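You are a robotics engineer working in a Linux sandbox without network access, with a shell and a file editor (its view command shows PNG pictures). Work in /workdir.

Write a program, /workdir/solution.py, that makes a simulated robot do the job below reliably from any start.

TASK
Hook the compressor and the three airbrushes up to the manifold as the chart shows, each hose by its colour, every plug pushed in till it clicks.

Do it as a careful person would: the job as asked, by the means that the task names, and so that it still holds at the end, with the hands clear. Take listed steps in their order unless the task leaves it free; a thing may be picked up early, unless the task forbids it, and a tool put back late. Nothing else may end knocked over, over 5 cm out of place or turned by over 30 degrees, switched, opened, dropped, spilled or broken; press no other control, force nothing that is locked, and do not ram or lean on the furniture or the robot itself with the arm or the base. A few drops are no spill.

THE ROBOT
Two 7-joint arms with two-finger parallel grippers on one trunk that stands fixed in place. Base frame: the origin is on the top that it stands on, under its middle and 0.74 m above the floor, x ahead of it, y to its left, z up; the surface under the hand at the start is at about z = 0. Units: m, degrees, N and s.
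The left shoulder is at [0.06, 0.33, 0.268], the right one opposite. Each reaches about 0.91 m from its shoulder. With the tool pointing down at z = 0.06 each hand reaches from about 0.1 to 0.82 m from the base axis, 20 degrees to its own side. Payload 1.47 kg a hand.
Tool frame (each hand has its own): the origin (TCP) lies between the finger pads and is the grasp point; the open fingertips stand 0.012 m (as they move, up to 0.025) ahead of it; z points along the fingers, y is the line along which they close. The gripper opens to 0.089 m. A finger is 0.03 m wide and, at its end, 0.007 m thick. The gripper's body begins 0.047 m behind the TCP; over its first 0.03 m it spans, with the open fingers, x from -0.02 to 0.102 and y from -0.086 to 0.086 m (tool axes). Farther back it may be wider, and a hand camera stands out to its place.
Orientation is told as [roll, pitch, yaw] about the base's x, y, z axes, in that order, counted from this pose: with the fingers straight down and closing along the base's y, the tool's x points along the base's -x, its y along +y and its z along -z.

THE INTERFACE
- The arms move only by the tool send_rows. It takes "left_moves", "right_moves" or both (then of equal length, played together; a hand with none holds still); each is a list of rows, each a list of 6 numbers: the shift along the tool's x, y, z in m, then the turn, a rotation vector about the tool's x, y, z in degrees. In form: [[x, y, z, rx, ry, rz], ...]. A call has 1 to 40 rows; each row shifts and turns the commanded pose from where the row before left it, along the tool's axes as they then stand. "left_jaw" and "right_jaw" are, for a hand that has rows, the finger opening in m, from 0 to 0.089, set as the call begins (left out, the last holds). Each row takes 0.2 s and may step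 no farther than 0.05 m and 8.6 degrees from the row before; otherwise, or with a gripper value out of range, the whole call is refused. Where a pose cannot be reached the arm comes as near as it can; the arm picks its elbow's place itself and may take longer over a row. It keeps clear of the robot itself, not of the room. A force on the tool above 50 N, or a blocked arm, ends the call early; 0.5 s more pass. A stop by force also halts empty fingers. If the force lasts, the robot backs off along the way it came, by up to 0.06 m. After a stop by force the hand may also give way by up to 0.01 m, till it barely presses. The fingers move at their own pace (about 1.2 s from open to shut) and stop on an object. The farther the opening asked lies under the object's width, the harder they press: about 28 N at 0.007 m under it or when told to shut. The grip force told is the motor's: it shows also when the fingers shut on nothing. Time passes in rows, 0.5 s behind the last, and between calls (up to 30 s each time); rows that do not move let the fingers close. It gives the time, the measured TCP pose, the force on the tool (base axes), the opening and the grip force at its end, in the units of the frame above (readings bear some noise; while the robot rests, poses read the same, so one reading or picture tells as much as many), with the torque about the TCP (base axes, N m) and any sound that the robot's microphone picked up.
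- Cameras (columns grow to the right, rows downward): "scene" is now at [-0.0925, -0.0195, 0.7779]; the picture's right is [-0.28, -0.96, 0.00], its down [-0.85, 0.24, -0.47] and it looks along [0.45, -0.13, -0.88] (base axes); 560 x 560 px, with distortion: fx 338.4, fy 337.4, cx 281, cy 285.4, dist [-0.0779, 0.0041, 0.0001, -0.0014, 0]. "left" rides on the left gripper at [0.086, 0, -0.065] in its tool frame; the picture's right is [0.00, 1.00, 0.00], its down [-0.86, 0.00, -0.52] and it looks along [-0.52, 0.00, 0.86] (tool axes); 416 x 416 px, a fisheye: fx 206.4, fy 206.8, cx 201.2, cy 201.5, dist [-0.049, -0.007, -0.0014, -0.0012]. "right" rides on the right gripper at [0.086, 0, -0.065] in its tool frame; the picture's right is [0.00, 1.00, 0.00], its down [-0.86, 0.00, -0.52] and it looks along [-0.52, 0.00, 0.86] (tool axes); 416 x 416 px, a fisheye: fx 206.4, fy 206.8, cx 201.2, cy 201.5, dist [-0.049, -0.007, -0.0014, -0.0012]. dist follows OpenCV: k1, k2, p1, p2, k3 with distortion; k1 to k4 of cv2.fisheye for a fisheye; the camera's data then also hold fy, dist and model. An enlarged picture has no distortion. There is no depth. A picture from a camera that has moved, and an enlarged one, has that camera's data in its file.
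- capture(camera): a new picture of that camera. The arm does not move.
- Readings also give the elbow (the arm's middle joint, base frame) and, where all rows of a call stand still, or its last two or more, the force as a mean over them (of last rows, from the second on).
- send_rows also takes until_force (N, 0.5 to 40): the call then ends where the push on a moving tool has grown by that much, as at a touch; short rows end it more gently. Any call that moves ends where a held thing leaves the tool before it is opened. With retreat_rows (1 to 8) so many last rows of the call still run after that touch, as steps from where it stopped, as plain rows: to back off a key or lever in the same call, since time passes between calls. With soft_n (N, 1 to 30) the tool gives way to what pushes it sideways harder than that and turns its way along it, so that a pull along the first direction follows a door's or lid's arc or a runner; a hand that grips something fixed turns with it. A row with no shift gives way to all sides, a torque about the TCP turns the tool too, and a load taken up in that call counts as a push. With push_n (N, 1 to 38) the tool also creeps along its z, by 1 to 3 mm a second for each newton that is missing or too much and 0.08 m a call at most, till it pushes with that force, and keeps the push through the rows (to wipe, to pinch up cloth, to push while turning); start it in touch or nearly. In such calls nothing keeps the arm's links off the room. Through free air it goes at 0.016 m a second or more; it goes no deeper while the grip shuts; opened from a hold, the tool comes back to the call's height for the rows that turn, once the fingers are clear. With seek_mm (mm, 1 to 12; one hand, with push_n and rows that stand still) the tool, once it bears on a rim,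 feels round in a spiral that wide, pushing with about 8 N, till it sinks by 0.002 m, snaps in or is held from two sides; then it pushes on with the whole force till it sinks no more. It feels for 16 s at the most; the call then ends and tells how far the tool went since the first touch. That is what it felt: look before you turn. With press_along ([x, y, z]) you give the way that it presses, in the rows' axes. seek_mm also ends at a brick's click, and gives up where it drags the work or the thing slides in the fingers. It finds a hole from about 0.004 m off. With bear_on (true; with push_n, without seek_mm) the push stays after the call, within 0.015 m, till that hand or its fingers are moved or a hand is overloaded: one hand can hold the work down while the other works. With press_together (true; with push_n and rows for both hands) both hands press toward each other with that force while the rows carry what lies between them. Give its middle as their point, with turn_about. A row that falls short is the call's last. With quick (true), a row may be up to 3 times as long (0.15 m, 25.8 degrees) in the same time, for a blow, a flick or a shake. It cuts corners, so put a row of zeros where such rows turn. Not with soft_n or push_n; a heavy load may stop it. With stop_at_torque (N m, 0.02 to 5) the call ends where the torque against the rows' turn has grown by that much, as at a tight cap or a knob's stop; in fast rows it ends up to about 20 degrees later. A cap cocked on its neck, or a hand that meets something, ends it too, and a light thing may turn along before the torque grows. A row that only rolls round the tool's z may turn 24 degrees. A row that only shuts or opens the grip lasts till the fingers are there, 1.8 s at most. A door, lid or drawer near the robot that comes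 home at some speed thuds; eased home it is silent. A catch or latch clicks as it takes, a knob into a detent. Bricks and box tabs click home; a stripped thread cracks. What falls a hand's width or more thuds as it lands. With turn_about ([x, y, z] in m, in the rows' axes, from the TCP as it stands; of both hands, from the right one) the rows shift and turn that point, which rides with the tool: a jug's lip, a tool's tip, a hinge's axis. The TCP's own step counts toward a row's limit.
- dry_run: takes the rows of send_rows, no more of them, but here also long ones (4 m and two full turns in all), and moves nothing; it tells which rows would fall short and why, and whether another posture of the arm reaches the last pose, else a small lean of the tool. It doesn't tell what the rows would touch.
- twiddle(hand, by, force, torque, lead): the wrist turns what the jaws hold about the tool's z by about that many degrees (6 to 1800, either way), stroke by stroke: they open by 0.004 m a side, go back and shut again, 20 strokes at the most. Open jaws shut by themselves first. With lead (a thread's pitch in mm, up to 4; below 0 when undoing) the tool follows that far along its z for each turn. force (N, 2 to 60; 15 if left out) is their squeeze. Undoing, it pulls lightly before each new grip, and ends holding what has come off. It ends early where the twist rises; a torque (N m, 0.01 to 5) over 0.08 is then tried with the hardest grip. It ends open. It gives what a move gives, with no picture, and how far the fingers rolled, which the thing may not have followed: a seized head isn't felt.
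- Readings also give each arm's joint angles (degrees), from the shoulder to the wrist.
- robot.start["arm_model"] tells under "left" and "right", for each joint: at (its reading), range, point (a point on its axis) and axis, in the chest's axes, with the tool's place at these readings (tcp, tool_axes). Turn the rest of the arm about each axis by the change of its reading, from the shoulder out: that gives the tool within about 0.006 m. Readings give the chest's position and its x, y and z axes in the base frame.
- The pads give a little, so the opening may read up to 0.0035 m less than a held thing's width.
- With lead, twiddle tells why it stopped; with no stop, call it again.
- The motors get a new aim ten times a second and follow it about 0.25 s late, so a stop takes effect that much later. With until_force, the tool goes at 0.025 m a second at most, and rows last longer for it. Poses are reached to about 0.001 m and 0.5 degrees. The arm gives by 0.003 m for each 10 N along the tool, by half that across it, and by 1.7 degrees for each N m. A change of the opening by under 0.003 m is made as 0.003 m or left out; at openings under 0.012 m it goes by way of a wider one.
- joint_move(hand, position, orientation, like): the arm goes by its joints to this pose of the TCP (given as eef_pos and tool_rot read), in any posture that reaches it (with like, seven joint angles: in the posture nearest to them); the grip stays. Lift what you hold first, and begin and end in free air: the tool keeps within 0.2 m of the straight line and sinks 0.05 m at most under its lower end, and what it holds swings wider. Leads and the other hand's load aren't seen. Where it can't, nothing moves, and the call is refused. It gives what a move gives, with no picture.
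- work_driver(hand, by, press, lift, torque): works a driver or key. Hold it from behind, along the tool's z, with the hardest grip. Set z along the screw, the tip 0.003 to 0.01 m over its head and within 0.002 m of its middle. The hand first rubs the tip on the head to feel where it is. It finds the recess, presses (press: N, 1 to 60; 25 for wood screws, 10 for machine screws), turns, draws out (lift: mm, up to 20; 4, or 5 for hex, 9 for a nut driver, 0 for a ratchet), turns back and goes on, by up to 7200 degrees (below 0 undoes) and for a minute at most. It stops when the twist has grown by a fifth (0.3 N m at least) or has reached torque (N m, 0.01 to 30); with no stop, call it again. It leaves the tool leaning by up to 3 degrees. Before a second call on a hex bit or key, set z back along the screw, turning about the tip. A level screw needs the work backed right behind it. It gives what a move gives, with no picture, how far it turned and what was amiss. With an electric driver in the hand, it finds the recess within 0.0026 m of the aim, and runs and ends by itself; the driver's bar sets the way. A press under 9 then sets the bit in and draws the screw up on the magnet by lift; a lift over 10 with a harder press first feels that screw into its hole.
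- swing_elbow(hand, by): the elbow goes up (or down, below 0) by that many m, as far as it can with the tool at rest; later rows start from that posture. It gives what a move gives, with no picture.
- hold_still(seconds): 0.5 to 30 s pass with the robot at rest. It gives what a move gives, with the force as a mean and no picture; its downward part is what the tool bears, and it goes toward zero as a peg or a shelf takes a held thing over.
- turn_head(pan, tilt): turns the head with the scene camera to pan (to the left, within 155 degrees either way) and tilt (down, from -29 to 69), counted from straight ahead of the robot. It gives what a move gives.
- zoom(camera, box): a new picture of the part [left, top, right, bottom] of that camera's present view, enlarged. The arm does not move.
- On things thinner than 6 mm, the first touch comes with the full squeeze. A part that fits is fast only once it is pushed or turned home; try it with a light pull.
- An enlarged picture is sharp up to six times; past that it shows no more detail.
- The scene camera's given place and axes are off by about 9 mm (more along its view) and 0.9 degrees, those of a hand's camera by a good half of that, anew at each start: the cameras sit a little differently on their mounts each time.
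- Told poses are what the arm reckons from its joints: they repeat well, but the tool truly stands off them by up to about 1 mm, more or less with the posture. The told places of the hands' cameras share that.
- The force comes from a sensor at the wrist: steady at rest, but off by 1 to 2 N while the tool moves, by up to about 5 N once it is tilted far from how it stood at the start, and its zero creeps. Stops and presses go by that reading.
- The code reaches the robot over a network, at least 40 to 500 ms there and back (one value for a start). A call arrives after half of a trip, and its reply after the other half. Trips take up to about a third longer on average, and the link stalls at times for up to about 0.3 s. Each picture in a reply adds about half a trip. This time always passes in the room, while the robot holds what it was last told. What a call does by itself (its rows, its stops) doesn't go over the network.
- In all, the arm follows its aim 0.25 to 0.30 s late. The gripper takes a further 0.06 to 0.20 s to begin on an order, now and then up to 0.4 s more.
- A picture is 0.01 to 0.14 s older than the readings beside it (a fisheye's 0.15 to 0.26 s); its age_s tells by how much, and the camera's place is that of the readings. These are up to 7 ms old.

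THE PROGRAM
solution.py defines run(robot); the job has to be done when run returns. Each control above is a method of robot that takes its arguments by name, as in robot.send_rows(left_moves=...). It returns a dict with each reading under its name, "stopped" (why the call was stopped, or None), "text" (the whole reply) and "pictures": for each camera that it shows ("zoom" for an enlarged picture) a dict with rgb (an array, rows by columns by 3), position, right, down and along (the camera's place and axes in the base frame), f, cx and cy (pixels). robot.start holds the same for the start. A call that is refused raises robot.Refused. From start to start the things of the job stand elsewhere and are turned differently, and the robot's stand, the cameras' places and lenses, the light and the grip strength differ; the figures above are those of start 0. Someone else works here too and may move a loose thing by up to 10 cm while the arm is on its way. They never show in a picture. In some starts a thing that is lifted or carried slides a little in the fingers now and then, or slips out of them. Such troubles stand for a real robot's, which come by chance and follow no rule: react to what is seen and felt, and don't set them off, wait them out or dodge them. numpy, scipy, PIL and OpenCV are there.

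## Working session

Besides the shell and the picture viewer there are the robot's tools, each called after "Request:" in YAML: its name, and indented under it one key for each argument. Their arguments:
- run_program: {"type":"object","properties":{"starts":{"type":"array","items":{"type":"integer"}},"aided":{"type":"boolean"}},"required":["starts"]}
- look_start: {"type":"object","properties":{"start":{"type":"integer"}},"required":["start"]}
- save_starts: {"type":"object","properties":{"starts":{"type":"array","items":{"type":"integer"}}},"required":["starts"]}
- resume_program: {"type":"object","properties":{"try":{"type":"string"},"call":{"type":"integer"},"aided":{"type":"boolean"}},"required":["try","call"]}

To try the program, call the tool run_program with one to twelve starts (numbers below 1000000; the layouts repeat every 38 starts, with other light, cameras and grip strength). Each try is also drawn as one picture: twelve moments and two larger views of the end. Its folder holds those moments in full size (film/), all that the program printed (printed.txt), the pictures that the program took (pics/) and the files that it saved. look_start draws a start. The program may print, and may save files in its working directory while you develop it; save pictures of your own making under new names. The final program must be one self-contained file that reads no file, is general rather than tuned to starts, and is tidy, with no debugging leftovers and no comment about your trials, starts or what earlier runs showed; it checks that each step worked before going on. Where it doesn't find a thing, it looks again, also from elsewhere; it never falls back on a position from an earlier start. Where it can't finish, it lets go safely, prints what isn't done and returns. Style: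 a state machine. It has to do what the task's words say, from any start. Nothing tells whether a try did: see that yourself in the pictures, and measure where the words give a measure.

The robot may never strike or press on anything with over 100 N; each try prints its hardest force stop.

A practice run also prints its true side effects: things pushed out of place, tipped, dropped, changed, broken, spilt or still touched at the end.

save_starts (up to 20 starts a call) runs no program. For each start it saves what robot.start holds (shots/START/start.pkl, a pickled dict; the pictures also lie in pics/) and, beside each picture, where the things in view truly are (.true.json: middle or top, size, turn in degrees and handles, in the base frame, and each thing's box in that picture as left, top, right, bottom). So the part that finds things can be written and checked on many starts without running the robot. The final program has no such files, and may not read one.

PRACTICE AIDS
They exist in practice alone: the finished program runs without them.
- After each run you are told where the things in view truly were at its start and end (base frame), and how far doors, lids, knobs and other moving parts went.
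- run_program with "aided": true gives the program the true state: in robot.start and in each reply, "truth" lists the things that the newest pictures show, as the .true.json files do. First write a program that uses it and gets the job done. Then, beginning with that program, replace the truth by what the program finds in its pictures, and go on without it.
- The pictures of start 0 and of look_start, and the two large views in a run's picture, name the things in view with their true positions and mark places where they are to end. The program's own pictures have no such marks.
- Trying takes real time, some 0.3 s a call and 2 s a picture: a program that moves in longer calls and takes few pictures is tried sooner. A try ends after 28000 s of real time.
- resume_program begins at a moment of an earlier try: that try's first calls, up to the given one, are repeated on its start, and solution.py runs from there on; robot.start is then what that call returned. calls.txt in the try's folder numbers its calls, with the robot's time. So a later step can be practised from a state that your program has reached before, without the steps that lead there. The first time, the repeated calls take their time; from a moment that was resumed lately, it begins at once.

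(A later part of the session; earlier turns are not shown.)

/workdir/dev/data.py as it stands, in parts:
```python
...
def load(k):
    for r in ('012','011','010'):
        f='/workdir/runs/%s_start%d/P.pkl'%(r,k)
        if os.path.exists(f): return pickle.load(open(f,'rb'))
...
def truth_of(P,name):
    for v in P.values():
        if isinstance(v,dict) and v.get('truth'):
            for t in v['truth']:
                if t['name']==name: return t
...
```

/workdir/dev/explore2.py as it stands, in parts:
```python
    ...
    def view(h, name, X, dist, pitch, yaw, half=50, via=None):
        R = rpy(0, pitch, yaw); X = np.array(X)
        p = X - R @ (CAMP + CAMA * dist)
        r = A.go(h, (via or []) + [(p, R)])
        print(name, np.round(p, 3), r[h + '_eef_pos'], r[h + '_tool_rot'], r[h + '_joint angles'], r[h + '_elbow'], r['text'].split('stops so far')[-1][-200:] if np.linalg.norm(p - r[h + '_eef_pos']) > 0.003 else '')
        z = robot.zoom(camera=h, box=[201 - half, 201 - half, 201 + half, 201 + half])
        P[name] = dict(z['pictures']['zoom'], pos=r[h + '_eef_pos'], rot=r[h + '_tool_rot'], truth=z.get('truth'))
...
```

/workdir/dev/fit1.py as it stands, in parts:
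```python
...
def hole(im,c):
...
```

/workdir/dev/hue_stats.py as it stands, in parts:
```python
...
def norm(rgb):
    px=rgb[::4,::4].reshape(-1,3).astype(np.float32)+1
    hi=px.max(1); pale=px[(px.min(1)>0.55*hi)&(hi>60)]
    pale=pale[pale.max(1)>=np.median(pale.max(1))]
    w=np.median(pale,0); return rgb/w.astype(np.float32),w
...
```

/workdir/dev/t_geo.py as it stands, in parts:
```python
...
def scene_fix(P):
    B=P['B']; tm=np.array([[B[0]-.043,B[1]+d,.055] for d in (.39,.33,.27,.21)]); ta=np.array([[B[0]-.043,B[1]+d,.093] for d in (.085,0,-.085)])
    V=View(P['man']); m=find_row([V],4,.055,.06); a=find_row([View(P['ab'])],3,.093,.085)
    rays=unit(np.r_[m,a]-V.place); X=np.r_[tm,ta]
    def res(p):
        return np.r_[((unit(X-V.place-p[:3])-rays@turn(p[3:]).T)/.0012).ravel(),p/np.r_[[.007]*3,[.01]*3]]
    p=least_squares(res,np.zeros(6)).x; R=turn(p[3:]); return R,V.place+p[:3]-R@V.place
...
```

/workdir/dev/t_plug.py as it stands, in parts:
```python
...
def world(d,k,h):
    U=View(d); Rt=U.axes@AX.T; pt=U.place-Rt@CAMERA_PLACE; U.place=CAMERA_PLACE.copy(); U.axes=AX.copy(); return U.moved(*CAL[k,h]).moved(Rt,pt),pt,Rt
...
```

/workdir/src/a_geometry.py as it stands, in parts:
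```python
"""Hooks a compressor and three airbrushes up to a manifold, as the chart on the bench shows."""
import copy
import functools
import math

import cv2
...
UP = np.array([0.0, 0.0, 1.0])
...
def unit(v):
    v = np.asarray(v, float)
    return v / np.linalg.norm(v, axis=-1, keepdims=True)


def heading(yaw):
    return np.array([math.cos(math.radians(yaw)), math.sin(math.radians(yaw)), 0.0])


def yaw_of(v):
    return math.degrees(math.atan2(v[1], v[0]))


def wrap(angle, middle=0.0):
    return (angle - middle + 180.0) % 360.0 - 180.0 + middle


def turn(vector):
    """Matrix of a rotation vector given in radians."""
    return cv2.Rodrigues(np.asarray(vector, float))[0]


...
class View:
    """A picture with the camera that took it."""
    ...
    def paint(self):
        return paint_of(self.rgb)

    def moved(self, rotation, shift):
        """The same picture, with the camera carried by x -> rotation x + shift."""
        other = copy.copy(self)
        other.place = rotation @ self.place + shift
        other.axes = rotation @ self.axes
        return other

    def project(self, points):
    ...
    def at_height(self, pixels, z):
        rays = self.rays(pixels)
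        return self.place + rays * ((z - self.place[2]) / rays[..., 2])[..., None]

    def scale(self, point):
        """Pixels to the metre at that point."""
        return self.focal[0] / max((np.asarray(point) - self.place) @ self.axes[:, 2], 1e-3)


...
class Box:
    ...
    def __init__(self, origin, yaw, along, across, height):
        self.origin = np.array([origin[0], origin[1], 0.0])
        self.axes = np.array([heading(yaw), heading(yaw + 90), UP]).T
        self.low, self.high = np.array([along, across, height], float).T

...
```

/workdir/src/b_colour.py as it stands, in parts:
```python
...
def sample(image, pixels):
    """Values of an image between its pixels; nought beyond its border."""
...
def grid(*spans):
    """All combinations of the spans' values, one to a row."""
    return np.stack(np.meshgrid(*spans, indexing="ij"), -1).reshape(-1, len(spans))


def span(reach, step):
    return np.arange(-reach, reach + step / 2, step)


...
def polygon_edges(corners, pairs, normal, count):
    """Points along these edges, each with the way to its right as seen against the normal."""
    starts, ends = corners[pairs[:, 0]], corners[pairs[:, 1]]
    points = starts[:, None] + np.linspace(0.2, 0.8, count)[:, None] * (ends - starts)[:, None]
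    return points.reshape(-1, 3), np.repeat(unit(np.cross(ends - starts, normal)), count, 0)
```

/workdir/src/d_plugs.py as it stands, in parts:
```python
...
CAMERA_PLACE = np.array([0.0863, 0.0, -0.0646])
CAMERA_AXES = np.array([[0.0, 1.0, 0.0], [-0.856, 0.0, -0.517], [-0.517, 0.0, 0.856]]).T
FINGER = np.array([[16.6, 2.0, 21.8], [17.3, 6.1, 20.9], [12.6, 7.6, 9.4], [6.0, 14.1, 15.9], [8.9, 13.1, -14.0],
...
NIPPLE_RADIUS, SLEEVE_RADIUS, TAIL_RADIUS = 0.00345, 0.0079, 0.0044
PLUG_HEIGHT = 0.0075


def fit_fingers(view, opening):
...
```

```bash
cd /workdir && python3 - <<'EOF'
import re
s=open('src/a_geometry.py').read()
s=s.replace('''    def scale(self, point):''','''    def shows(self, points, layers):
        """The paint at these points; nought where the picture doesn't reach."""
        return sample(self.paint[..., layers], self.project(points))

    def covers(self, points):
        pixels = self.project(points)
        return np.all((pixels > 1) & (pixels < len(self.rgb) - 2), -1)

    def scale(self, point):''')
s=s.replace('''def turn(vector):''','''def level_axes(yaw):
    """Rows: the heading, the way to its left, and up."""
    return np.array([heading(yaw), heading(yaw + 90), UP])


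def turn(vector):''')
s=s.replace("self.axes = np.array([heading(yaw), heading(yaw + 90), UP]).T","self.axes = level_axes(yaw).T")
s=s.replace("import functools\n","import functools\nimport itertools\n")
open('src/a_geometry.py','w').write(s)
s=open('src/d_plugs.py').read()
s=s.replace("CAMERA_AXES = np.array([[0.0, 1.0, 0.0], [-0.856, 0.0, -0.517], [-0.517, 0.0, 0.856]]).T","CAMERA_AXES = unit([[0.0, 1.0, 0.0], [-0.856, 0.0, -0.517], [-0.517, 0.0, 0.856]]).T")
open('src/d_plugs.py','w').write(s)
EOF
cat > src/c_fixtures.py <<'EOF'


# ---------------------------------------------------------------- sockets, compressor and chart

PORT_HEIGHT, PORT_PITCH = 0.055, 0.06
BRUSH_HEIGHT, BRUSH_PITCH = 0.093, 0.085
LABEL_DEPTH, LABEL_HALF, LABEL_LOW, LABEL_HIGH = 0.0224, 0.0428, 0.0135, 0.0357
CHART_DEPTH, CHART_FOOT, CHART_LEAN, CHART_MARGIN = 0.13, 0.096, 0.386, 0.165
HOLE_LIKENESS = 0.33


def socket_likeness(view, mouths, yaw):
    """How much each place looks like a dark hole in a brass face."""
    angles = np.arange(12) * math.pi / 6
    circle = np.outer(np.cos(angles), heading(yaw + 90)) + np.outer(np.sin(angles), UP)
    spots = np.r_[0.0015 * circle[::3], 0.0033 * circle, 0.0057 * circle]
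    seen = view.shows(mouths[:, None] + spots, [LIGHT, WARM])
    (hole_light, hole_warm), (face_light, face_warm) = seen[:, :16].mean(1).T, seen[:, 16:].mean(1).T
    dullest = np.sort(seen[:, 16:, 1], 1)[:, :4].mean(1)
    return np.minimum(face_warm - hole_warm + 1 - hole_light / (face_light + 0.05), 4 * dullest) / 2


def find_hole(view, guess, yaw, radius):
    """The socket mouth at the guess's height that lies within the radius, and how like one it looks."""
    best = np.array(guess, float)
    for reach, step in ((radius, 0.001), (0.0015, 0.0002)):
        mouths = best + grid(span(reach, step), span(reach, step), [0.0])
        likeness = socket_likeness(view, mouths, yaw)
        best = mouths[likeness.argmax()]
    return np.average(mouths, 0, np.maximum(likeness - 0.97 * likeness.max(), 1e-9)), float(likeness.max())


def find_holes(view, height, yaw):
    """All socket mouths in a picture, each with its likeness, supposing that they lie at this height."""
    brass = view.paint[..., BRASS]
    rows, columns = np.nonzero(ndimage.maximum_filter(brass, 9) * ndimage.uniform_filter(brass, 25) > 0.06)
    if not len(rows):
        return []
    mouths = view.at_height(np.c_[columns, rows].astype(float), height)
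    likeness = socket_likeness(view, mouths, yaw)
    found = []
    while likeness.max() > 0.8 * HOLE_LIKENESS and len(found) < 12:
        mouth = mouths[likeness.argmax()]
        found.append(find_hole(view, mouth, yaw, 0.001))
        likeness[np.linalg.norm(mouths - mouth, axis=1) < 0.02] = 0
    return [hole for hole in found if hole[1] > HOLE_LIKENESS]


def find_row(views, count, height, pitch):
    """The mouths of so many sockets that stand in a row, from left to right, or None."""
    holes = [hole for view in views for hole in find_holes(view, height, 0.0)]
    mouths = np.array([mouth for mouth, _ in holes])
    best, row = 0.0, None
    for left, right in itertools.permutations(mouths, 2):
        line = left - right
        if abs(np.linalg.norm(line) / (pitch * (count - 1)) - 1) < 0.06 and abs(yaw_of(line) - 90) < 30:
            apart = np.linalg.norm(np.linspace(left, right, count)[:, None] - mouths, axis=2)
            likeness = sum(holes[i][1] for i in apart.argmin(1))
            if apart.min(1).max() < 0.005 and likeness > best:
                best, row = likeness, mouths[apart.argmin(1)]
    return row


def camera_correction(camera, seen, true):
    """The turn and shift that make a camera which saw points at some places see them at their true ones."""
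    rays = unit(seen - camera)

    def misfit(p):
        return np.r_[(unit(true - camera - p[:3]) - rays @ turn(p[3:]).T).ravel() / 0.0012, p[:3] / 0.007, p[3:] / 0.01]

    p = least_squares(misfit, np.zeros(6)).x
    return turn(p[3:]), camera + p[:3] - turn(p[3:]) @ camera


def label_contrast(view, mouth, yaw):
    """How clearly the compressor's white label stands on teal above a socket that faces this way."""
    corners = np.array([(LABEL_DEPTH, side * LABEL_HALF, height) for side, height in
                        ((-1, LABEL_LOW), (-1, LABEL_HIGH), (1, LABEL_HIGH), (1, LABEL_LOW))]) @ level_axes(yaw)
    points, out = polygon_edges(mouth + corners, np.array([(0, 1), (1, 2), (2, 3), (3, 0)]), -heading(yaw), 12)
    teal, light = (view.shows(points + 0.0012 * out, [TEAL, LIGHT]) - view.shows(points - 0.0012 * out, [TEAL, LIGHT])).T
    return float((teal - light).mean() / 2)


def find_compressor(view):
    """The mouth of the compressor's socket and the heading that leads into it, or None."""
    holes = [mouth for yaw in (-35, 0, 35) for mouth, _ in find_holes(view, PORT_HEIGHT, yaw)]
    if not holes:
        return None
    _, i, yaw = max((label_contrast(view, mouth, yaw), i, yaw) for i, mouth in enumerate(holes) for yaw in span(63, 3))
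    mouth, _ = find_hole(view, holes[i], yaw, 0.002)
    contrast, yaw = max((label_contrast(view, mouth, near), near) for near in yaw + span(4, 0.25))
    return (mouth, float(yaw)) if contrast > 0.25 else None


def teal_bodies(view):
    """Where thick teal things stand on the bench, the largest first."""
    thick = cv2.morphologyEx(np.uint8(view.paint[..., TEAL] > 0.4), cv2.MORPH_OPEN, np.ones((7, 7)))
    _, _, stats, middles = cv2.connectedComponentsWithStats(thick)
    return [view.at_height(middles[i], 0.06) for i in 1 + np.argsort(-stats[1:, cv2.CC_STAT_AREA])]


def brush_colours(view, mouths, yaw):
    """The colour of the handle above each airbrush socket, or None."""
    handle = grid([0.043], span(0.002, 0.002), np.linspace(0.05, 0.085, 8)) @ level_axes(yaw)
    seen = view.shows(mouths[:, None] + handle, [PINK, BLUE, TEAL]).mean(1)
    colours = [(PINK, BLUE, TEAL)[i] for i in seen.argmax(1)]
    return colours if seen.max(1).min() > 0.5 and len(set(colours)) == 3 else None


def read_chart(view, middle, yaw):
    """The colours of the lines that leave ports 1 to 3 on the chart, and a point on its left edge; or None.

    The chart leans back behind the given point. Each line is a U whose left leg hangs from its port.
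    """
    height, across = grid(np.arange(0.3, 0.11, -0.001), -span(0.4, 0.001)).T
    board = np.c_[CHART_DEPTH + CHART_LEAN * (height - CHART_FOOT), across, height - middle[2]]
    board = (middle + board @ level_axes(yaw)).reshape(-1, len(span(0.4, 0.001)), 3)
    legs = []
    for colour in (PINK, BLUE, TEAL):
        inked = cv2.morphologyEx(np.uint8(view.shows(board, colour) > 0.3), cv2.MORPH_CLOSE, np.ones((13, 13)))
        blots = cv2.dilate(cv2.morphologyEx(inked, cv2.MORPH_OPEN, np.ones((13, 13))), np.ones((15, 15)))
        stats = cv2.connectedComponentsWithStats(inked & ~blots)[2][1:]
        lines = stats[(stats[:, cv2.CC_STAT_WIDTH] > 40) & (stats[:, cv2.CC_STAT_HEIGHT] > 20)]
        if not len(lines):
            return None
        legs.append((lines[lines[:, cv2.CC_STAT_WIDTH].argmax(), cv2.CC_STAT_LEFT], colour))
    columns, colours = zip(*sorted(legs))
    steps = np.diff(columns)
    if steps.min() < 25 or steps.max() > 55:
        return None
    return list(colours), board[-1, columns[0]] + CHART_MARGIN * heading(yaw + 90)
EOF
cat > dev/t_fix.py <<'EOF'
exec(open('dev/t_geo.py').read().split("if __name__=='__main__':\n  ims=[]\n  for k in (0,1,6,16)")[0])
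for k in range(20):
    P=load(k); C=P['C']; yaw=C['yaw']+90; S=np.array(C['centre'])-.095*heading(yaw); S[2]=.055; B=P['B']
    F=scene_fix(P); t=time.time()
    r=find_compressor(View(P['comp']).moved(*F)); t1=time.time()-t
    W=View(P['comp']).moved(*F); lc=label_contrast(W,*r) if r else 0
    no=find_compressor(View(P['man']).moved(*F))
    tb=teal_bodies(View(P['scene']).moved(*F))
    ta=np.array([[B[0]-.043,B[1]+d,.093] for d in (.085,0,-.085)])
    c=truth_of(P,'hook-up chart')
    rc=read_chart(View(P['chart']).moved(*F),np.array([B[0]-.043,B[1]+.15,.055]),0)
    print(k,r and ((r[0]-S)[:2]*1000,r[1]-yaw),'%.2f %.2fs'%(lc,t1),no,(tb[0]-C['centre'])[:2]*1000,brush_colours(View(P['ab']).moved(*F),ta,0),rc and (rc[0],round((rc[1][1]-c['centre'][1]-.21)*1000)))
EOF
python3 dev/t_fix.py
```

```text
0 (array([-0.9, -0.5]), -0.25) 0.80 0.22s None [25.5  1.6] [1, 2, 3] ([3, 1, 2], 3)
1 (array([-0.4, -0.8]), 0.25) 0.83 0.33s None [25.7  6.4] [1, 2, 3] ([3, 1, 2], 5)
2 (array([ 0.5, -1.8]), 0.5) 0.80 0.16s None [28.8  3. ] [1, 2, 3] ([3, 1, 2], 1)
3 (array([ 0.1, -1. ]), 0.25) 0.82 0.16s None [23.6 12.2] [1, 2, 3] ([3, 1, 2], 6)
4 (array([ 0.1, -0.5]), 0.5) 0.83 0.18s None [24.3 13.2] [1, 2, 3] ([3, 1, 2], 0)
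5 (array([0.1, 1.8]), 1.25) 0.48 0.21s None [ 4.6 -5.5] [1, 2, 3] ([3, 1, 2], 3)
6 (array([0.4, 1.1]), -0.5) 0.85 0.27s None [28.9  7.5] [1, 2, 3] ([3, 1, 2], 5)
7 (array([ 0.6, -0.9]), -0.25) 0.92 0.17s None [24.1  8.3] [1, 2, 3] ([3, 1, 2], 5)
8 (array([0.1, 1.1]), 0.75) 0.58 0.22s None [ 5.3 -9.2] [1, 2, 3] ([3, 1, 2], 2)
9 (array([ 0.4, -0.1]), 0.0) 0.82 0.28s None [29.2  8.2] [1, 2, 3] ([3, 1, 2], 0)
10 (array([0.1, 0.3]), -0.5) 0.91 0.18s None [27.   7.6] [1, 2, 3] ([3, 1, 2], 0)
11 (array([ 0.3, -0.3]), 0.0) 0.83 0.17s None [27.   9.2] [1, 2, 3] ([3, 1, 2], 2)
12 (array([1.1, 0.4]), 0.75) 0.88 0.24s None [21.6 14.5] [1, 2, 3] ([3, 1, 2], 4)
13 (array([0. , 0.7]), -0.25) 0.79 0.30s None [30.1  9.2] [1, 2, 3] ([3, 1, 2], 5)
14 (array([0.4, 0.8]), 0.25) 0.79 0.32s None [ 8.  -5.4] [1, 2, 3] ([3, 1, 2], 7)
15 (array([ 0.7, -1.3]), 0.25) 0.92 0.18s None [24.   9.4] [1, 2, 3] ([3, 1, 2], 8)
16 (array([-0.1, -0.2]), 0.0) 0.81 0.32s None [ 8.6 -0.4] [1, 2, 3] ([3, 1, 2], 0)
17 (array([0.5, 0. ]), 0.5) 0.85 0.31s None [10.  -3.2] [1, 2, 3] ([3, 1, 2], 1)
18 (array([0.8, 0.9]), 0.5) 0.63 0.26s None [ 6.7 -8.8] [1, 2, 3] ([3, 1, 2], 1)
19 (array([1.3, 0.3]), 0.25) 0.84 0.30s None [24.7 13. ] [1, 2, 3] ([3, 1, 2], 1)
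```

```bash
cd /workdir && cat >> src/d_plugs.py <<'EOF'


Plug = collections.namedtuple("Plug", "colour place yaw likeness view")


def plug_likeness(view, places, yaws):
    """For each place, heading and colour how much that looks like a plug lying there."""
    parts = {"nipple": [(0.014, 0), (0.018, 0), (0.0215, 0)],
             "collar": [(0.007, -0.004), (0.007, 0), (0.007, 0.004)],
             "sleeve": [(along, side) for along in (-0.001, -0.008, -0.015) for side in (-0.005, 0, 0.005)],
             "tail": [(-0.022, 0), (-0.026, 0)],
             "around": [(0.0285, 0), (0.019, -0.0068), (0.019, 0.0068), (-0.002, 0), (-0.002, -0.004), (-0.002, 0.004)]}
    spots = np.array([np.array(sum(parts.values(), [])) @ level_axes(yaw)[:2] for yaw in yaws])
    seen = view.shows(places[:, None, None] + spots, [BLACK, PINK, BLUE, TEAL, BRASS])
    ends = np.cumsum([len(part) for part in parts.values()])[:-1]
    nipple, collar, sleeve, tail, around = (part.mean(2) for part in np.split(seen, ends, 2))
    brass = (nipple + collar + np.minimum(nipple, collar)) / 3 - around / 2
    return np.sqrt(np.maximum(brass[..., [BRASS]], 0) * (0.8 * sleeve + 0.2 * tail)[..., :BRASS])


def find_plugs(view, sockets):
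    """The plugs that lie on the bench, leaving aside the brass of the given sockets and of what sits in them."""
    rows, columns = np.nonzero(cv2.blur(view.paint[..., BRASS], (3, 3)) > 0.5)
    brass = view.at_height(np.c_[columns, rows].astype(float), PLUG_HEIGHT) if len(rows) else np.empty((0, 3))
    brass = np.unique(np.round(brass / 0.0025), axis=0) * [0.0025, 0.0025, 0] + PLUG_HEIGHT * UP
    brass = brass[view.scale(brass) > 500]
    for socket in sockets:
        barrel = socket.mouth + np.linspace(-0.012, 0.03, 8)[:, None] * socket.way
        shadow = view.at_height(view.project(barrel[view.covers(barrel)]), PLUG_HEIGHT)
        brass = brass[np.linalg.norm(brass[:, None] - shadow, axis=2).min(1, initial=1.0) > 0.012]
    plugs = []
    if len(brass):
        yaws = np.arange(-180, 180, 10)
        middles = brass[:, None] - 0.007 * np.array([heading(yaw) for yaw in yaws])
        likeness = np.concatenate([plug_likeness(view, middles[:, i], [yaw]) for i, yaw in enumerate(yaws)], 1)
        while likeness.max() > 0.5:
            i, j, colour = np.unravel_index(likeness.argmax(), likeness.shape)
            places, near = middles[i, j] + grid(span(0.003, 0.0005), span(0.003, 0.0005), [0.0]), yaws[j] + span(9, 1.5)
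            finer = plug_likeness(view, places, near)[..., colour]
            weights = np.maximum(finer - 0.93 * finer.max(), 0)
            plug = Plug(int(colour), np.average(places, 0, weights.sum(1)), np.average(near, 0, weights.sum(0)),
                        float(finer.max()), view)
            plugs.append(plug)
            likeness[np.linalg.norm(brass - plug.place - 0.012 * heading(plug.yaw), axis=1) < 0.0135] = 0
            likeness[np.linalg.norm(middles - plug.place, axis=2) < 0.012] = 0
    return [plug for plug in plugs if plug.likeness > PLUG_LIKENESS]
EOF
python3 - <<'EOF'
s=open('/workdir/src/a_geometry.py').read()
s=s.replace("import copy\n","import collections\nimport copy\n")
s=s.replace('''    def scale(self, point):
        """Pixels to the metre at that point."""
        return self.focal[0] / max((np.asarray(point) - self.place) @ self.axes[:, 2], 1e-3)''','''    def scale(self, points):
        """Pixels to the metre at these points."""
        depth = (np.asarray(points) - self.place) @ self.axes[:, 2]
        return self.focal[0] / np.where(depth > 1e-3, depth, np.inf)''')
open('/workdir/src/a_geometry.py','w').write(s)
s=open('/workdir/src/d_plugs.py').read()
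s=s.replace("PLUG_HEIGHT = 0.0075\n","PLUG_HEIGHT = 0.0075\nPLUG_LIKENESS = 0.5\n")
open('/workdir/src/d_plugs.py','w').write(s)
EOF
cat > dev/t_find.py <<'EOF'
exec(open('dev/t_geo.py').read().split("if __name__=='__main__':\n  ims=[]\n  for k in (0,1,6,16)")[0])
import types
for k in range(20):
    P=load(k); C=P['C']; yaw=C['yaw']+90; S=np.array(C['centre'])-.095*heading(yaw); S[2]=.055; B=P['B']
    F=scene_fix(P)
    socks=[types.SimpleNamespace(mouth=np.array([B[0]-.043,B[1]+d,z]),way=heading(0)) for d,z in ((.39,.055),(.33,.055),(.27,.055),(.21,.055),(.085,.093),(0,.093),(-.085,.093))]+[types.SimpleNamespace(mouth=S,way=heading(yaw))]
    T={tuple(t['centre']):t for v in P.values() if isinstance(v,dict) and v.get('truth') for t in v['truth'] if 'plug' in t['name']}
    T=list(T.values()); out=[]; t0=time.time(); got=set()
    for name,V in (('L',View(P['L']).moved(*F)),('R',View(P['R']).moved(*F)),('pr',world(P['parkright'],k,'right')[0]),('pl',world(P['parkleft'],k,'left')[0])):
        for p in find_plugs(V,socks):
            i=min(range(len(T)),key=lambda i:np.linalg.norm(T[i]['centre']-p.place)); t=T[i]; e=np.linalg.norm((t['centre']-p.place)[:2])*1000; dy=wrap(p.yaw-t['yaw']-90)
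            ok=t['name'].split()[0]==NAMES[p.colour] and e<10
            if ok: got.add((p.colour,p.place[1]>np.mean([u['centre'][1] for u in T if u['name']==t['name']])))
            out.append('%s%s:%s %d/%.0f/%.0f'%('' if ok else '!!!',name,NAMES[p.colour][:3],p.likeness*100,e,dy))
    print(k,len(got),'%.1fs'%(time.time()-t0),' '.join(out))
EOF
python3 dev/t_find.py
```

```text
0 8 0.5s L:pin 100/1/0 L:blu 100/1/-0 L:tea 100/1/-1 L:bla 100/1/-1 R:bla 100/3/-174 !!!R:bla 93/338/-178 !!!R:bla 95/124/169 !!!R:bla 91/274/174 !!!R:bla 91/328/174 !!!R:bla 91/285/174 !!!R:bla 91/258/-156 !!!R:bla 91/313/174 !!!R:bla 90/303/174 !!!R:bla 90/295/174 R:pin 97/1/175 !!!R:bla 91/377/-116 !!!R:bla 95/178/162 !!!R:bla 90/268/171 !!!R:bla 89/478/97 !!!R:bla 83/446/-126 !!!R:bla 87/122/-12 !!!R:bla 86/154/-56 !!!R:bla 88/319/167 R:blu 82/5/180 !!!R:bla 82/358/12 !!!R:bla 81/254/-141 !!!R:bla 76/124/-129 !!!R:bla 83/185/-174 pr:pin 100/1/-178 pr:tea 86/3/-179 pl:tea 100/4/-2 pl:pin 99/4/-0 pl:bla 99/2/0
1 8 0.6s L:tea 100/2/0 L:blu 100/2/1 L:pin 100/2/5 L:bla 99/2/-1 L:bla 96/2/-174 R:bla 99/0/179 !!!R:bla 98/358/75 R:pin 99/2/179 !!!R:bla 95/306/-164 !!!R:bla 95/382/-48 R:blu 99/3/-180 !!!R:bla 95/410/124 !!!R:bla 95/334/122 !!!R:bla 94/461/-69 !!!R:bla 91/380/-177 !!!R:bla 91/310/-177 !!!R:bla 91/314/-168 !!!R:bla 91/303/-178 !!!R:bla 91/390/-177 !!!R:bla 91/305/-168 !!!R:bla 91/307/-178 !!!R:bla 89/310/-138 !!!R:bla 90/304/-159 !!!R:bla 89/306/164 !!!R:bla 89/304/-156 !!!R:bla 93/319/-178 !!!R:bla 90/396/-25 !!!R:bla 94/172/168 !!!R:bla 88/366/-9 !!!R:bla 84/476/-34 !!!R:bla 86/365/-145 !!!R:bla 83/176/-55 !!!R:bla 71/474/-142 !!!R:bla 75/147/-151 !!!R:bla 68/312/-116 !!!R:bla 72/403/-40 pr:blu 100/1/-179 pr:pin 99/0/-179 pr:tea 99/3/-177 pl:tea 100/2/-1 pl:bla 100/1/-0 pl:blu 98/2/-1
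2 8 0.3s L:tea 100/3/1 L:blu 100/2/-1 L:bla 100/2/0 L:pin 100/2/-1 !!!L:tea 90/216/21 R:bla 100/2/178 R:pin 96/6/-178 !!!R:bla 95/173/171 !!!R:bla 95/193/-177 !!!R:bla 89/148/-13 !!!R:bla 81/212/-55 !!!R:bla 75/207/-129 !!!R:bla 77/101/-169 pr:bla 99/2/180 pr:tea 83/2/-179 pr:blu 67/2/-178 pl:tea 100/3/0 pl:bla 99/1/-0 pl:blu 92/2/-4
3 8 0.6s L:tea 100/2/-0 L:pin 100/1/-0 L:bla 100/0/1 L:blu 100/2/1 R:bla 100/1/180 !!!R:bla 95/359/-172 !!!R:bla 95/444/-52 !!!R:bla 95/468/120 R:blu 99/1/179 !!!R:bla 95/395/118 R:pin 97/2/179 !!!R:bla 94/518/-72 !!!R:bla 95/360/-149 !!!R:bla 91/359/-172 !!!R:bla 91/442/178 !!!R:bla 90/361/-172 !!!R:bla 93/401/-161 !!!R:bla 91/449/177 !!!R:bla 89/373/178 !!!R:bla 88/370/-173 !!!R:bla 90/360/159 !!!R:bla 88/377/178 !!!R:bla 88/367/168 !!!R:bla 92/434/-73 !!!R:bla 89/165/-180 !!!R:bla 87/459/-20 !!!R:bla 83/365/158 !!!R:bla 78/358/-125 !!!R:bla 89/382/161 !!!R:bla 86/170/-57 !!!R:bla 81/362/-146 !!!R:bla 78/524/-147 !!!R:bla 92/154/179 !!!R:bla 86/528/-65 !!!R:bla 79/427/65 !!!R:bla 76/468/-18 !!!R:bla 77/358/140 pr:blu 100/2/-180 pr:pin 100/2/-180 pr:tea 99/3/-178 !!!pr:pin 64/9/-159 pl:pin 100/0/-0 pl:tea 100/2/-1 pl:blu 99/2/-1
4 8 0.8s L:blu 100/2/1 L:pin 100/2/-2 L:bla 100/1/-1 L:bla 99/2/178 L:tea 100/3/-1 !!!L:bla 74/118/-120 R:blu 100/1/-176 R:tea 100/1/-179 R:bla 98/3/179 !!!R:bla 95/376/171 R:pin 99/3/-176 !!!R:bla 93/381/-167 !!!R:bla 91/370/160 !!!R:bla 91/365/151 !!!R:bla 91/360/151 !!!R:bla 91/357/150 !!!R:bla 91/354/151 !!!R:bla 91/350/151 !!!R:bla 91/347/151 !!!R:bla 91/380/160 !!!R:bla 91/390/151 !!!R:bla 91/397/151 !!!R:bla 91/406/160 !!!R:bla 91/415/160 !!!R:bla 91/424/160 !!!R:bla 91/434/151 !!!R:bla 91/443/150 !!!R:bla 91/463/160 !!!R:bla 90/375/150 !!!R:bla 91/346/178 !!!R:bla 91/451/150 !!!R:bla 90/349/170 !!!R:bla 91/344/161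 !!!R:bla 91/385/-10 !!!R:bla 89/369/160 !!!R:bla 89/352/160 !!!R:bla 90/347/150 !!!R:bla 89/362/160 !!!R:bla 90/473/170 !!!R:bla 89/356/150 !!!R:bla 87/345/138 !!!R:bla 84/345/160 !!!R:bla 83/482/-173 !!!R:bla 85/409/-31 !!!R:bla 87/346/148 !!!R:bla 86/150/-77 !!!R:bla 86/120/-131 !!!R:bla 82/460/-20 !!!R:bla 86/141/-57 !!!R:bla 95/168/153 !!!R:bla 71/494/-163 !!!R:bla 85/343/175 !!!R:bla 78/469/-14 !!!R:bla 68/478/-20 !!!R:bla 82/452/-28 !!!R:bla 71/390/-40 !!!R:bla 76/444/12 !!!R:bla 90/406/-5 !!!R:bla 89/132/162 !!!R:bla 59/487/-36 pr:blu 100/1/-174 pr:tea 100/3/-178 pl:pin 100/1/-1 pl:bla 99/3/0 pl:blu 88/2/-1
5 8 0.8s L:blu 100/2/-1 L:pin 100/3/-1 L:bla 100/3/-1 L:bla 99/1/178 L:tea 100/3/0 !!!L:tea 84/164/127 !!!L:bla 93/145/-175 R:pin 98/1/180 !!!R:bla 95/376/-175 !!!R:bla 91/371/175 !!!R:bla 91/366/175 !!!R:bla 91/364/175 !!!R:bla 91/363/175 !!!R:bla 91/362/175 !!!R:bla 91/362/175 !!!R:bla 91/422/175 !!!R:bla 91/429/166 !!!R:bla 91/458/165 !!!R:bla 91/482/175 !!!R:bla 91/496/175 !!!R:bla 91/367/175 !!!R:bla 91/519/-175 !!!R:bla 91/363/175 !!!R:bla 91/380/-175 !!!R:bla 91/445/175 !!!R:bla 91/468/-167 !!!R:bla 91/367/175 !!!R:bla 91/412/175 !!!R:bla 91/437/175 !!!R:bla 90/404/165 !!!R:bla 90/388/165 !!!R:bla 90/376/165 !!!R:bla 90/392/-175 !!!R:bla 90/507/175 !!!R:bla 89/366/154 !!!R:bla 90/369/-165 !!!R:bla 89/529/-168 !!!R:bla 93/170/172 !!!R:bla 86/424/3 R:bla 83/2/178 R:blu 91/2/-179 !!!R:bla 95/125/161 !!!R:bla 91/372/175 !!!R:bla 80/542/-149 !!!R:bla 86/131/-66 !!!R:bla 85/129/-66 !!!R:bla 86/372/164 !!!R:bla 85/139/-138 !!!R:bla 67/513/-5 !!!R:bla 89/362/-170 !!!R:bla 66/499/-3 !!!R:bla 91/379/-156 !!!R:bla 76/444/28 !!!R:bla 67/428/-30 pr:tea 100/3/-179 pr:blu 100/1/-180 pl:blu 100/2/-2 pl:bla 99/1/0 pl:pin 99/2/-0 pl:tea 97/2/-2
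6 8 0.5s L:tea 100/4/0 L:pin 100/1/-1 L:bla 100/2/-2 L:blu 100/4/1 R:bla 99/2/-1 !!!R:bla 95/348/124 !!!R:bla 95/394/-157 !!!R:bla 95/349/-157 !!!R:bla 95/311/-147 !!!R:bla 95/424/136 !!!R:bla 93/467/-114 !!!R:bla 91/329/174 !!!R:bla 91/319/-176 !!!R:bla 91/315/-176 !!!R:bla 91/322/-176 !!!R:bla 91/312/165 !!!R:bla 91/437/115 !!!R:bla 89/373/95 R:blu 92/2/176 R:pin 93/2/-179 !!!R:bla 95/134/-4 !!!R:bla 95/170/177 !!!R:bla 89/312/-168 !!!R:bla 89/149/-63 !!!R:bla 89/315/175 !!!R:bla 88/312/-131 !!!R:bla 86/149/129 !!!R:bla 84/383/82 !!!R:bla 73/468/-65 !!!R:bla 78/414/-79 !!!R:bla 71/448/77 !!!R:bla 80/143/16 pr:pin 98/3/-179 pr:tea 87/4/-179 pl:tea 100/2/-0
7 8 0.6s L:bla 100/1/-1 L:blu 100/3/1 L:tea 100/3/1 L:pin 100/3/-1 R:bla 99/1/180 R:pin 99/1/180 !!!R:bla 95/301/-171 !!!R:bla 95/358/120 !!!R:bla 95/424/-51 !!!R:bla 95/452/120 !!!R:bla 94/507/-72 R:blu 97/3/-180 !!!R:bla 91/301/179 !!!R:bla 91/301/170 !!!R:bla 91/302/171 !!!R:bla 91/430/179 !!!R:bla 91/443/-4 !!!R:bla 90/372/-159 !!!R:bla 91/304/-162 !!!R:bla 88/327/-172 !!!R:bla 88/334/-172 !!!R:bla 88/322/162 !!!R:bla 86/309/179 !!!R:bla 84/312/-163 !!!R:bla 88/521/-41 !!!R:bla 81/306/-172 !!!R:bla 81/318/161 !!!R:bla 89/411/-78 !!!R:bla 88/339/-155 !!!R:bla 89/438/176 !!!R:bla 86/107/-54 !!!R:bla 84/107/-118 !!!R:bla 75/402/63 !!!R:bla 81/132/-101 !!!R:bla 71/522/-144 !!!R:bla 81/157/-50 pr:pin 100/2/-180 pr:blu 99/2/-179 pr:tea 94/4/-178 pl:tea 100/3/-1
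8 8 0.6s L:tea 100/2/-1 L:bla 100/1/179 L:blu 100/3/-1 L:pin 100/3/-1 L:bla 100/3/-1 !!!L:tea 76/138/121 R:pin 99/1/179 R:bla 100/2/178 !!!R:bla 95/424/127 !!!R:bla 95/265/-173 !!!R:bla 95/349/-154 !!!R:bla 95/340/127 !!!R:bla 94/386/-163 !!!R:bla 91/471/-168 !!!R:bla 91/275/176 !!!R:bla 91/402/179 !!!R:bla 91/299/-172 !!!R:bla 91/269/176 !!!R:bla 91/279/176 !!!R:bla 91/284/-174 !!!R:bla 93/263/-148 !!!R:bla 90/295/156 !!!R:bla 89/318/-163 !!!R:bla 89/314/-172 !!!R:bla 89/310/-172 R:blu 92/1/177 !!!R:bla 90/301/-154 !!!R:bla 87/306/171 !!!R:bla 88/385/-65 !!!R:bla 83/414/-2 !!!R:bla 90/325/162 !!!R:bla 83/479/-154 !!!R:bla 86/165/-54 !!!R:bla 84/486/-56 !!!R:bla 85/187/-127 !!!R:bla 83/112/-114 !!!R:bla 90/392/-171 !!!R:bla 83/344/-106 !!!R:bla 69/492/-142 !!!R:bla 79/377/6 !!!R:bla 68/262/-127 R:tea 58/5/170 !!!R:bla 57/497/-56 pr:blu 93/2/-178 pl:tea 100/2/-2
9 8 0.6s L:pin 100/2/-1 L:blu 100/3/-0 L:bla 100/0/-1 L:tea 100/2/0 R:pin 99/1/-177 R:bla 99/2/-180 R:blu 97/2/-178 !!!R:bla 95/390/-164 !!!R:bla 95/586/123 !!!R:bla 95/480/122 !!!R:bla 95/540/-169 !!!R:bla 95/517/75 !!!R:bla 93/644/-68 !!!R:bla 91/563/-177 !!!R:bla 91/552/-177 !!!R:bla 91/398/-166 !!!R:bla 91/413/-167 !!!R:bla 92/387/-139 !!!R:bla 95/183/175 !!!R:bla 89/408/165 !!!R:bla 87/438/-177 !!!R:bla 87/453/-177 !!!R:bla 85/431/165 !!!R:bla 89/461/-160 !!!R:bla 87/566/0 !!!R:bla 81/420/-177 !!!R:bla 87/444/-161 !!!R:bla 93/536/-70 !!!R:bla 88/522/-8 !!!R:bla 89/209/-60 !!!R:bla 86/105/-124 !!!R:bla 73/575/-6 !!!R:bla 73/657/-65 !!!R:bla 77/383/-128 !!!R:bla 69/191/-136 !!!R:bla 69/245/-122 !!!R:bla 72/400/-172 !!!R:bla 71/424/171 pr:blu 100/5/-179 pr:pin 100/5/-180 pr:tea 98/3/-179 pl:tea 100/5/-1 pl:blu 100/6/-1 pl:pin 100/3/-0
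10 8 0.6s L:pin 100/3/8 L:blu 100/1/-0 L:tea 100/4/-1 L:bla 100/1/-2 L:bla 99/1/177 R:pin 100/2/180 R:bla 98/1/177 !!!R:bla 99/374/-172 !!!R:bla 95/294/-173 !!!R:bla 95/422/-55 !!!R:bla 95/362/106 !!!R:bla 95/455/124 !!!R:bla 94/511/-83 !!!R:bla 91/294/176 !!!R:bla 91/295/167 !!!R:bla 91/295/167 !!!R:bla 91/303/175 !!!R:bla 91/320/176 !!!R:bla 91/327/176 !!!R:bla 91/336/167 !!!R:bla 91/297/-175 !!!R:bla 91/427/176 !!!R:bla 91/306/-174 !!!R:bla 91/436/176 !!!R:bla 91/341/166 !!!R:bla 90/315/166 R:blu 95/2/180 !!!R:bla 90/436/-31 !!!R:bla 86/300/-175 !!!R:bla 88/310/176 !!!R:bla 88/137/-74 !!!R:bla 85/528/-35 !!!R:bla 87/169/-52 !!!R:bla 86/114/-134 !!!R:bla 81/407/-105 !!!R:bla 84/173/-111 !!!R:bla 75/451/-7 !!!R:bla 76/402/60 !!!R:bla 66/528/-147 !!!R:bla 57/86/-9 !!!R:bla 73/59/172 pr:tea 99/1/-179 pr:pin 100/1/-180 pr:blu 97/0/-177 pl:bla 100/1/-0 pl:tea 98/3/-0 pl:blu 86/4/-4
11 8 0.5s L:blu 100/2/-2 L:pin 100/3/5 L:bla 100/0/-1 L:tea 100/4/-2 R:bla 99/1/-179 !!!R:bla 95/373/179 !!!R:bla 95/412/127 !!!R:bla 95/499/111 !!!R:bla 94/468/-169 R:blu 96/3/-178 !!!R:bla 93/422/-162 !!!R:bla 91/395/169 !!!R:bla 91/382/169 !!!R:bla 91/386/169 !!!R:bla 91/529/-84 !!!R:bla 91/391/169 !!!R:bla 91/379/169 R:pin 91/2/-179 !!!R:bla 89/374/-151 !!!R:bla 95/103/169 !!!R:bla 87/375/159 !!!R:bla 90/378/168 !!!R:bla 95/112/168 !!!R:bla 91/399/160 !!!R:bla 91/464/-150 !!!R:bla 83/446/77 !!!R:bla 87/107/-61 !!!R:bla 91/478/168 !!!R:bla 85/116/-60 !!!R:bla 76/515/60 !!!R:bla 69/374/-132 !!!R:bla 61/142/-127 !!!R:bla 81/118/-174 pr:tea 100/1/-179 pr:pin 99/0/-178 pl:blu 100/4/-1 pl:tea 95/5/-1
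12 8 0.8s L:tea 100/1/0 L:bla 100/2/-1 L:pin 100/4/-2 L:blu 100/1/1 L:bla 99/1/179 R:pin 99/1/180 R:bla 99/2/179 !!!R:bla 95/256/-161 !!!R:bla 91/427/-176 !!!R:bla 91/264/178 !!!R:bla 91/269/178 !!!R:bla 91/312/166 !!!R:bla 91/357/166 !!!R:bla 91/388/165 !!!R:bla 91/400/166 !!!R:bla 91/412/175 !!!R:bla 91/452/-175 !!!R:bla 91/329/175 !!!R:bla 91/376/175 !!!R:bla 91/318/165 !!!R:bla 91/366/175 !!!R:bla 91/292/178 !!!R:bla 91/347/165 !!!R:bla 91/337/175 !!!R:bla 91/440/175 !!!R:bla 91/467/175 !!!R:bla 91/277/-171 !!!R:bla 92/252/-145 !!!R:bla 90/308/156 !!!R:bla 95/182/165 !!!R:bla 89/300/-165 !!!R:bla 89/477/-167 !!!R:bla 86/438/-4 !!!R:bla 88/286/157 !!!R:bla 94/142/20 !!!R:bla 95/117/161 !!!R:bla 74/490/-154 !!!R:bla 76/249/-126 !!!R:bla 94/145/174 !!!R:bla 71/429/28 !!!R:bla 62/494/18 !!!R:bla 79/398/17 !!!R:bla 60/406/-49 pr:pin 100/2/-179 pr:blu 99/2/-179 pr:tea 89/3/-178 pl:bla 100/5/2 pl:tea 100/6/-1 pl:blu 100/5/-2 pl:pin 99/5/-0
13 8 0.6s L:blu 100/3/4 L:tea 100/4/1 L:pin 100/1/-1 L:bla 99/1/-2 R:blu 99/1/-178 !!!R:bla 95/303/-163 !!!R:bla 95/400/107 !!!R:bla 94/327/-172 !!!R:bla 95/357/-173 R:bla 99/2/179 !!!R:bla 93/327/105 !!!R:bla 93/307/-167 !!!R:bla 91/296/177 !!!R:bla 91/367/177 !!!R:bla 91/379/167 !!!R:bla 91/300/177 !!!R:bla 90/301/-174 !!!R:bla 90/298/177 !!!R:bla 90/304/-174 R:tea 99/2/-177 !!!R:bla 90/299/-164 !!!R:bla 90/297/167 !!!R:bla 90/449/-84 !!!R:bla 95/133/171 R:pin 93/2/-180 !!!R:bla 87/296/-174 !!!R:bla 88/306/-144 !!!R:bla 89/356/-13 !!!R:bla 83/438/-101 !!!R:bla 86/377/-66 !!!R:bla 90/327/-93 !!!R:bla 86/150/-58 !!!R:bla 86/350/-160 !!!R:bla 86/110/-142 !!!R:bla 68/133/-123 !!!R:bla 62/393/-12 !!!R:bla 79/294/161 !!!R:bla 71/307/-129 pr:tea 100/2/180 pr:blu 100/1/-175 pr:pin 85/1/-173 pl:bla 100/3/-1 pl:blu 100/2/2 pl:tea 96/1/-0
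14 8 0.6s L:pin 100/3/-1 L:blu 100/3/180 L:bla 100/2/-1 L:tea 100/5/-0 !!!L:tea 89/140/-31 R:blu 99/2/-2 !!!R:bla 98/399/-92 !!!R:bla 95/320/22 !!!R:bla 95/422/130 !!!R:bla 95/461/-60 !!!R:bla 95/355/18 !!!R:bla 94/512/118 !!!R:bla 91/326/8 !!!R:bla 91/427/9 !!!R:bla 91/436/-0 !!!R:bla 91/348/18 !!!R:bla 91/343/9 !!!R:bla 91/323/19 !!!R:bla 91/338/9 !!!R:bla 91/328/19 R:pin 88/5/-164 !!!R:bla 91/439/168 !!!R:bla 87/332/9 !!!R:bla 91/322/48 !!!R:bla 94/138/163 !!!R:bla 91/406/171 !!!R:bla 87/324/36 !!!R:bla 91/444/-3 R:bla 85/4/178 !!!R:bla 87/522/134 !!!R:bla 85/132/-63 !!!R:bla 90/379/-73 !!!R:bla 81/151/172 !!!R:bla 75/320/56 !!!R:bla 69/525/45 !!!R:bla 68/446/137 pr:tea 100/1/-178 pr:bla 97/3/-178 pr:blu 99/1/2 !!!pr:pin 69/29/-4 pl:pin 100/4/-1 pl:tea 100/4/-1 pl:bla 99/4/0
15 8 0.7s L:tea 100/1/0 L:blu 100/1/0 L:bla 100/0/-1 L:pin 100/2/0 R:pin 100/1/-180 R:bla 99/1/180 !!!R:bla 95/295/-169 !!!R:bla 95/355/118 !!!R:bla 95/420/-51 !!!R:bla 95/447/119 R:blu 95/2/180 !!!R:bla 94/498/-171 !!!R:bla 91/296/170 !!!R:bla 91/424/170 !!!R:bla 93/368/-158 !!!R:bla 91/335/179 !!!R:bla 91/324/170 !!!R:bla 91/298/-180 !!!R:bla 91/305/179 !!!R:bla 90/319/161 !!!R:bla 90/294/-147 !!!R:bla 91/436/-12 !!!R:bla 90/303/154 !!!R:bla 89/308/-161 !!!R:bla 84/508/-162 !!!R:bla 90/408/-80 !!!R:bla 91/187/-160 !!!R:bla 85/437/115 !!!R:bla 85/113/-121 !!!R:bla 89/341/172 !!!R:bla 84/122/-109 !!!R:bla 76/520/-148 !!!R:bla 81/512/-66 !!!R:bla 75/397/63 !!!R:bla 84/144/-50 !!!R:bla 83/315/155 !!!R:bla 80/293/-136 !!!R:bla 83/327/179 pr:tea 100/3/-179 pr:pin 100/4/-180 pr:blu 92/3/-177 pl:tea 100/2/-0 pl:blu 99/1/-1
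16 8 0.6s L:tea 100/3/-1 L:bla 100/1/-1 L:pin 100/1/-1 L:blu 100/3/-0 !!!L:bla 70/104/174 R:bla 99/1/-179 !!!R:bla 95/292/-171 !!!R:bla 95/329/-172 !!!R:bla 95/363/128 !!!R:bla 97/302/-159 !!!R:bla 95/303/119 R:pin 95/2/178 !!!R:bla 92/416/-93 !!!R:bla 91/296/178 !!!R:bla 91/290/178 !!!R:bla 91/339/178 !!!R:bla 91/287/178 !!!R:bla 91/285/178 !!!R:bla 91/285/178 !!!R:bla 91/285/178 !!!R:bla 91/298/-171 !!!R:bla 91/293/160 !!!R:bla 90/288/-172 !!!R:bla 89/286/168 !!!R:bla 91/359/-11 !!!R:bla 91/345/178 !!!R:bla 94/180/172 !!!R:bla 88/405/-110 !!!R:bla 92/167/180 !!!R:bla 88/153/-70 R:tea 83/4/172 !!!R:bla 87/175/-54 !!!R:bla 85/293/115 !!!R:bla 80/325/-130 !!!R:bla 74/330/62 !!!R:bla 75/166/-180 !!!R:bla 82/365/-16 !!!R:bla 75/316/80 pr:blu 100/2/-172 pr:tea 91/2/-179 pl:tea 100/3/-2 pl:blu 100/2/-1 pl:bla 99/2/0
17 8 0.8s L:tea 100/2/0 L:blu 100/2/-1 L:pin 100/2/-0 L:bla 100/1/-1 R:bla 100/1/180 R:pin 99/1/-180 !!!R:bla 95/271/-177 !!!R:bla 91/280/-179 !!!R:bla 91/285/172 !!!R:bla 91/291/-179 !!!R:bla 91/391/-175 !!!R:bla 91/411/167 !!!R:bla 91/423/176 !!!R:bla 91/443/176 !!!R:bla 91/460/176 !!!R:bla 91/276/172 !!!R:bla 91/296/-165 !!!R:bla 91/477/-175 !!!R:bla 91/391/-4 R:blu 97/3/-178 !!!R:bla 91/382/166 !!!R:bla 91/399/176 !!!R:bla 91/488/-175 !!!R:bla 89/306/-174 !!!R:bla 87/325/176 !!!R:bla 91/431/176 !!!R:bla 87/358/176 !!!R:bla 87/333/176 !!!R:bla 86/345/176 !!!R:bla 86/320/156 !!!R:bla 84/499/-162 !!!R:bla 86/302/156 !!!R:bla 80/313/176 !!!R:bla 83/490/4 !!!R:bla 86/339/176 !!!R:bla 78/524/-19 !!!R:bla 86/161/-55 !!!R:bla 95/107/174 !!!R:bla 84/138/-108 !!!R:bla 85/366/166 !!!R:bla 84/108/-44 !!!R:bla 87/373/167 !!!R:bla 84/350/165 !!!R:bla 84/168/-128 !!!R:bla 91/450/168 !!!R:bla 83/510/-9 !!!R:bla 89/429/1 !!!R:bla 68/420/48 !!!R:bla 81/436/-14 !!!R:bla 62/399/-56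 !!!R:bla 69/270/-143 pr:pin 100/1/-179 pr:blu 99/1/-178 pr:tea 87/2/-178 pl:pin 100/2/-0 pl:tea 100/4/-1 pl:blu 87/4/-2
18 7 0.4s L:tea 100/2/1 L:blu 100/1/0 L:pin 100/2/-1 L:bla 100/1/-2 !!!L:tea 87/143/116 R:bla 100/0/-179 !!!R:bla 95/359/-161 !!!R:bla 95/406/109 !!!R:bla 92/384/-172 !!!R:bla 91/369/176 !!!R:bla 90/378/178 R:pin 92/3/178 !!!R:bla 95/173/177 !!!R:bla 95/140/176 !!!R:bla 90/188/-21 !!!R:bla 89/353/-141 !!!R:bla 89/146/-26 R:blu 79/5/178 !!!R:bla 77/527/-124 !!!R:bla 80/235/178 !!!R:bla 67/199/-46 !!!R:bla 86/182/178 pr:pin 97/1/-180 pl:pin 100/3/-3 pl:blu 90/5/-5 pl:tea 89/4/-4
19 8 0.6s L:blu 100/2/0 L:tea 100/3/0 L:bla 100/1/-1 L:pin 100/3/1 R:bla 99/1/180 R:blu 97/3/-177 !!!R:bla 95/294/-173 !!!R:bla 95/355/-64 !!!R:bla 95/310/-177 !!!R:bla 95/383/96 !!!R:bla 95/304/104 !!!R:bla 92/360/-176 !!!R:bla 91/286/157 !!!R:bla 91/280/166 !!!R:bla 91/275/166 !!!R:bla 91/278/167 !!!R:bla 91/280/175 !!!R:bla 91/284/166 !!!R:bla 91/352/-177 !!!R:bla 91/283/157 !!!R:bla 90/438/-74 R:pin 97/4/-178 !!!R:bla 90/279/155 !!!R:bla 92/287/166 !!!R:bla 90/277/-168 !!!R:bla 88/275/-174 !!!R:bla 84/277/166 !!!R:bla 90/300/-153 !!!R:bla 86/108/-68 !!!R:bla 89/342/-93 !!!R:bla 79/442/-164 !!!R:bla 86/370/-25 !!!R:bla 86/150/-69 !!!R:bla 86/108/-140 !!!R:bla 80/129/-133 !!!R:bla 72/146/-141 !!!R:bla 78/275/-158 !!!R:bla 72/339/-12 pr:blu 100/3/-179 pr:tea 100/2/-180 pr:pin 99/3/180 pl:blu 100/3/-1 pl:bla 100/2/-1 pl:tea 100/3/-1
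```

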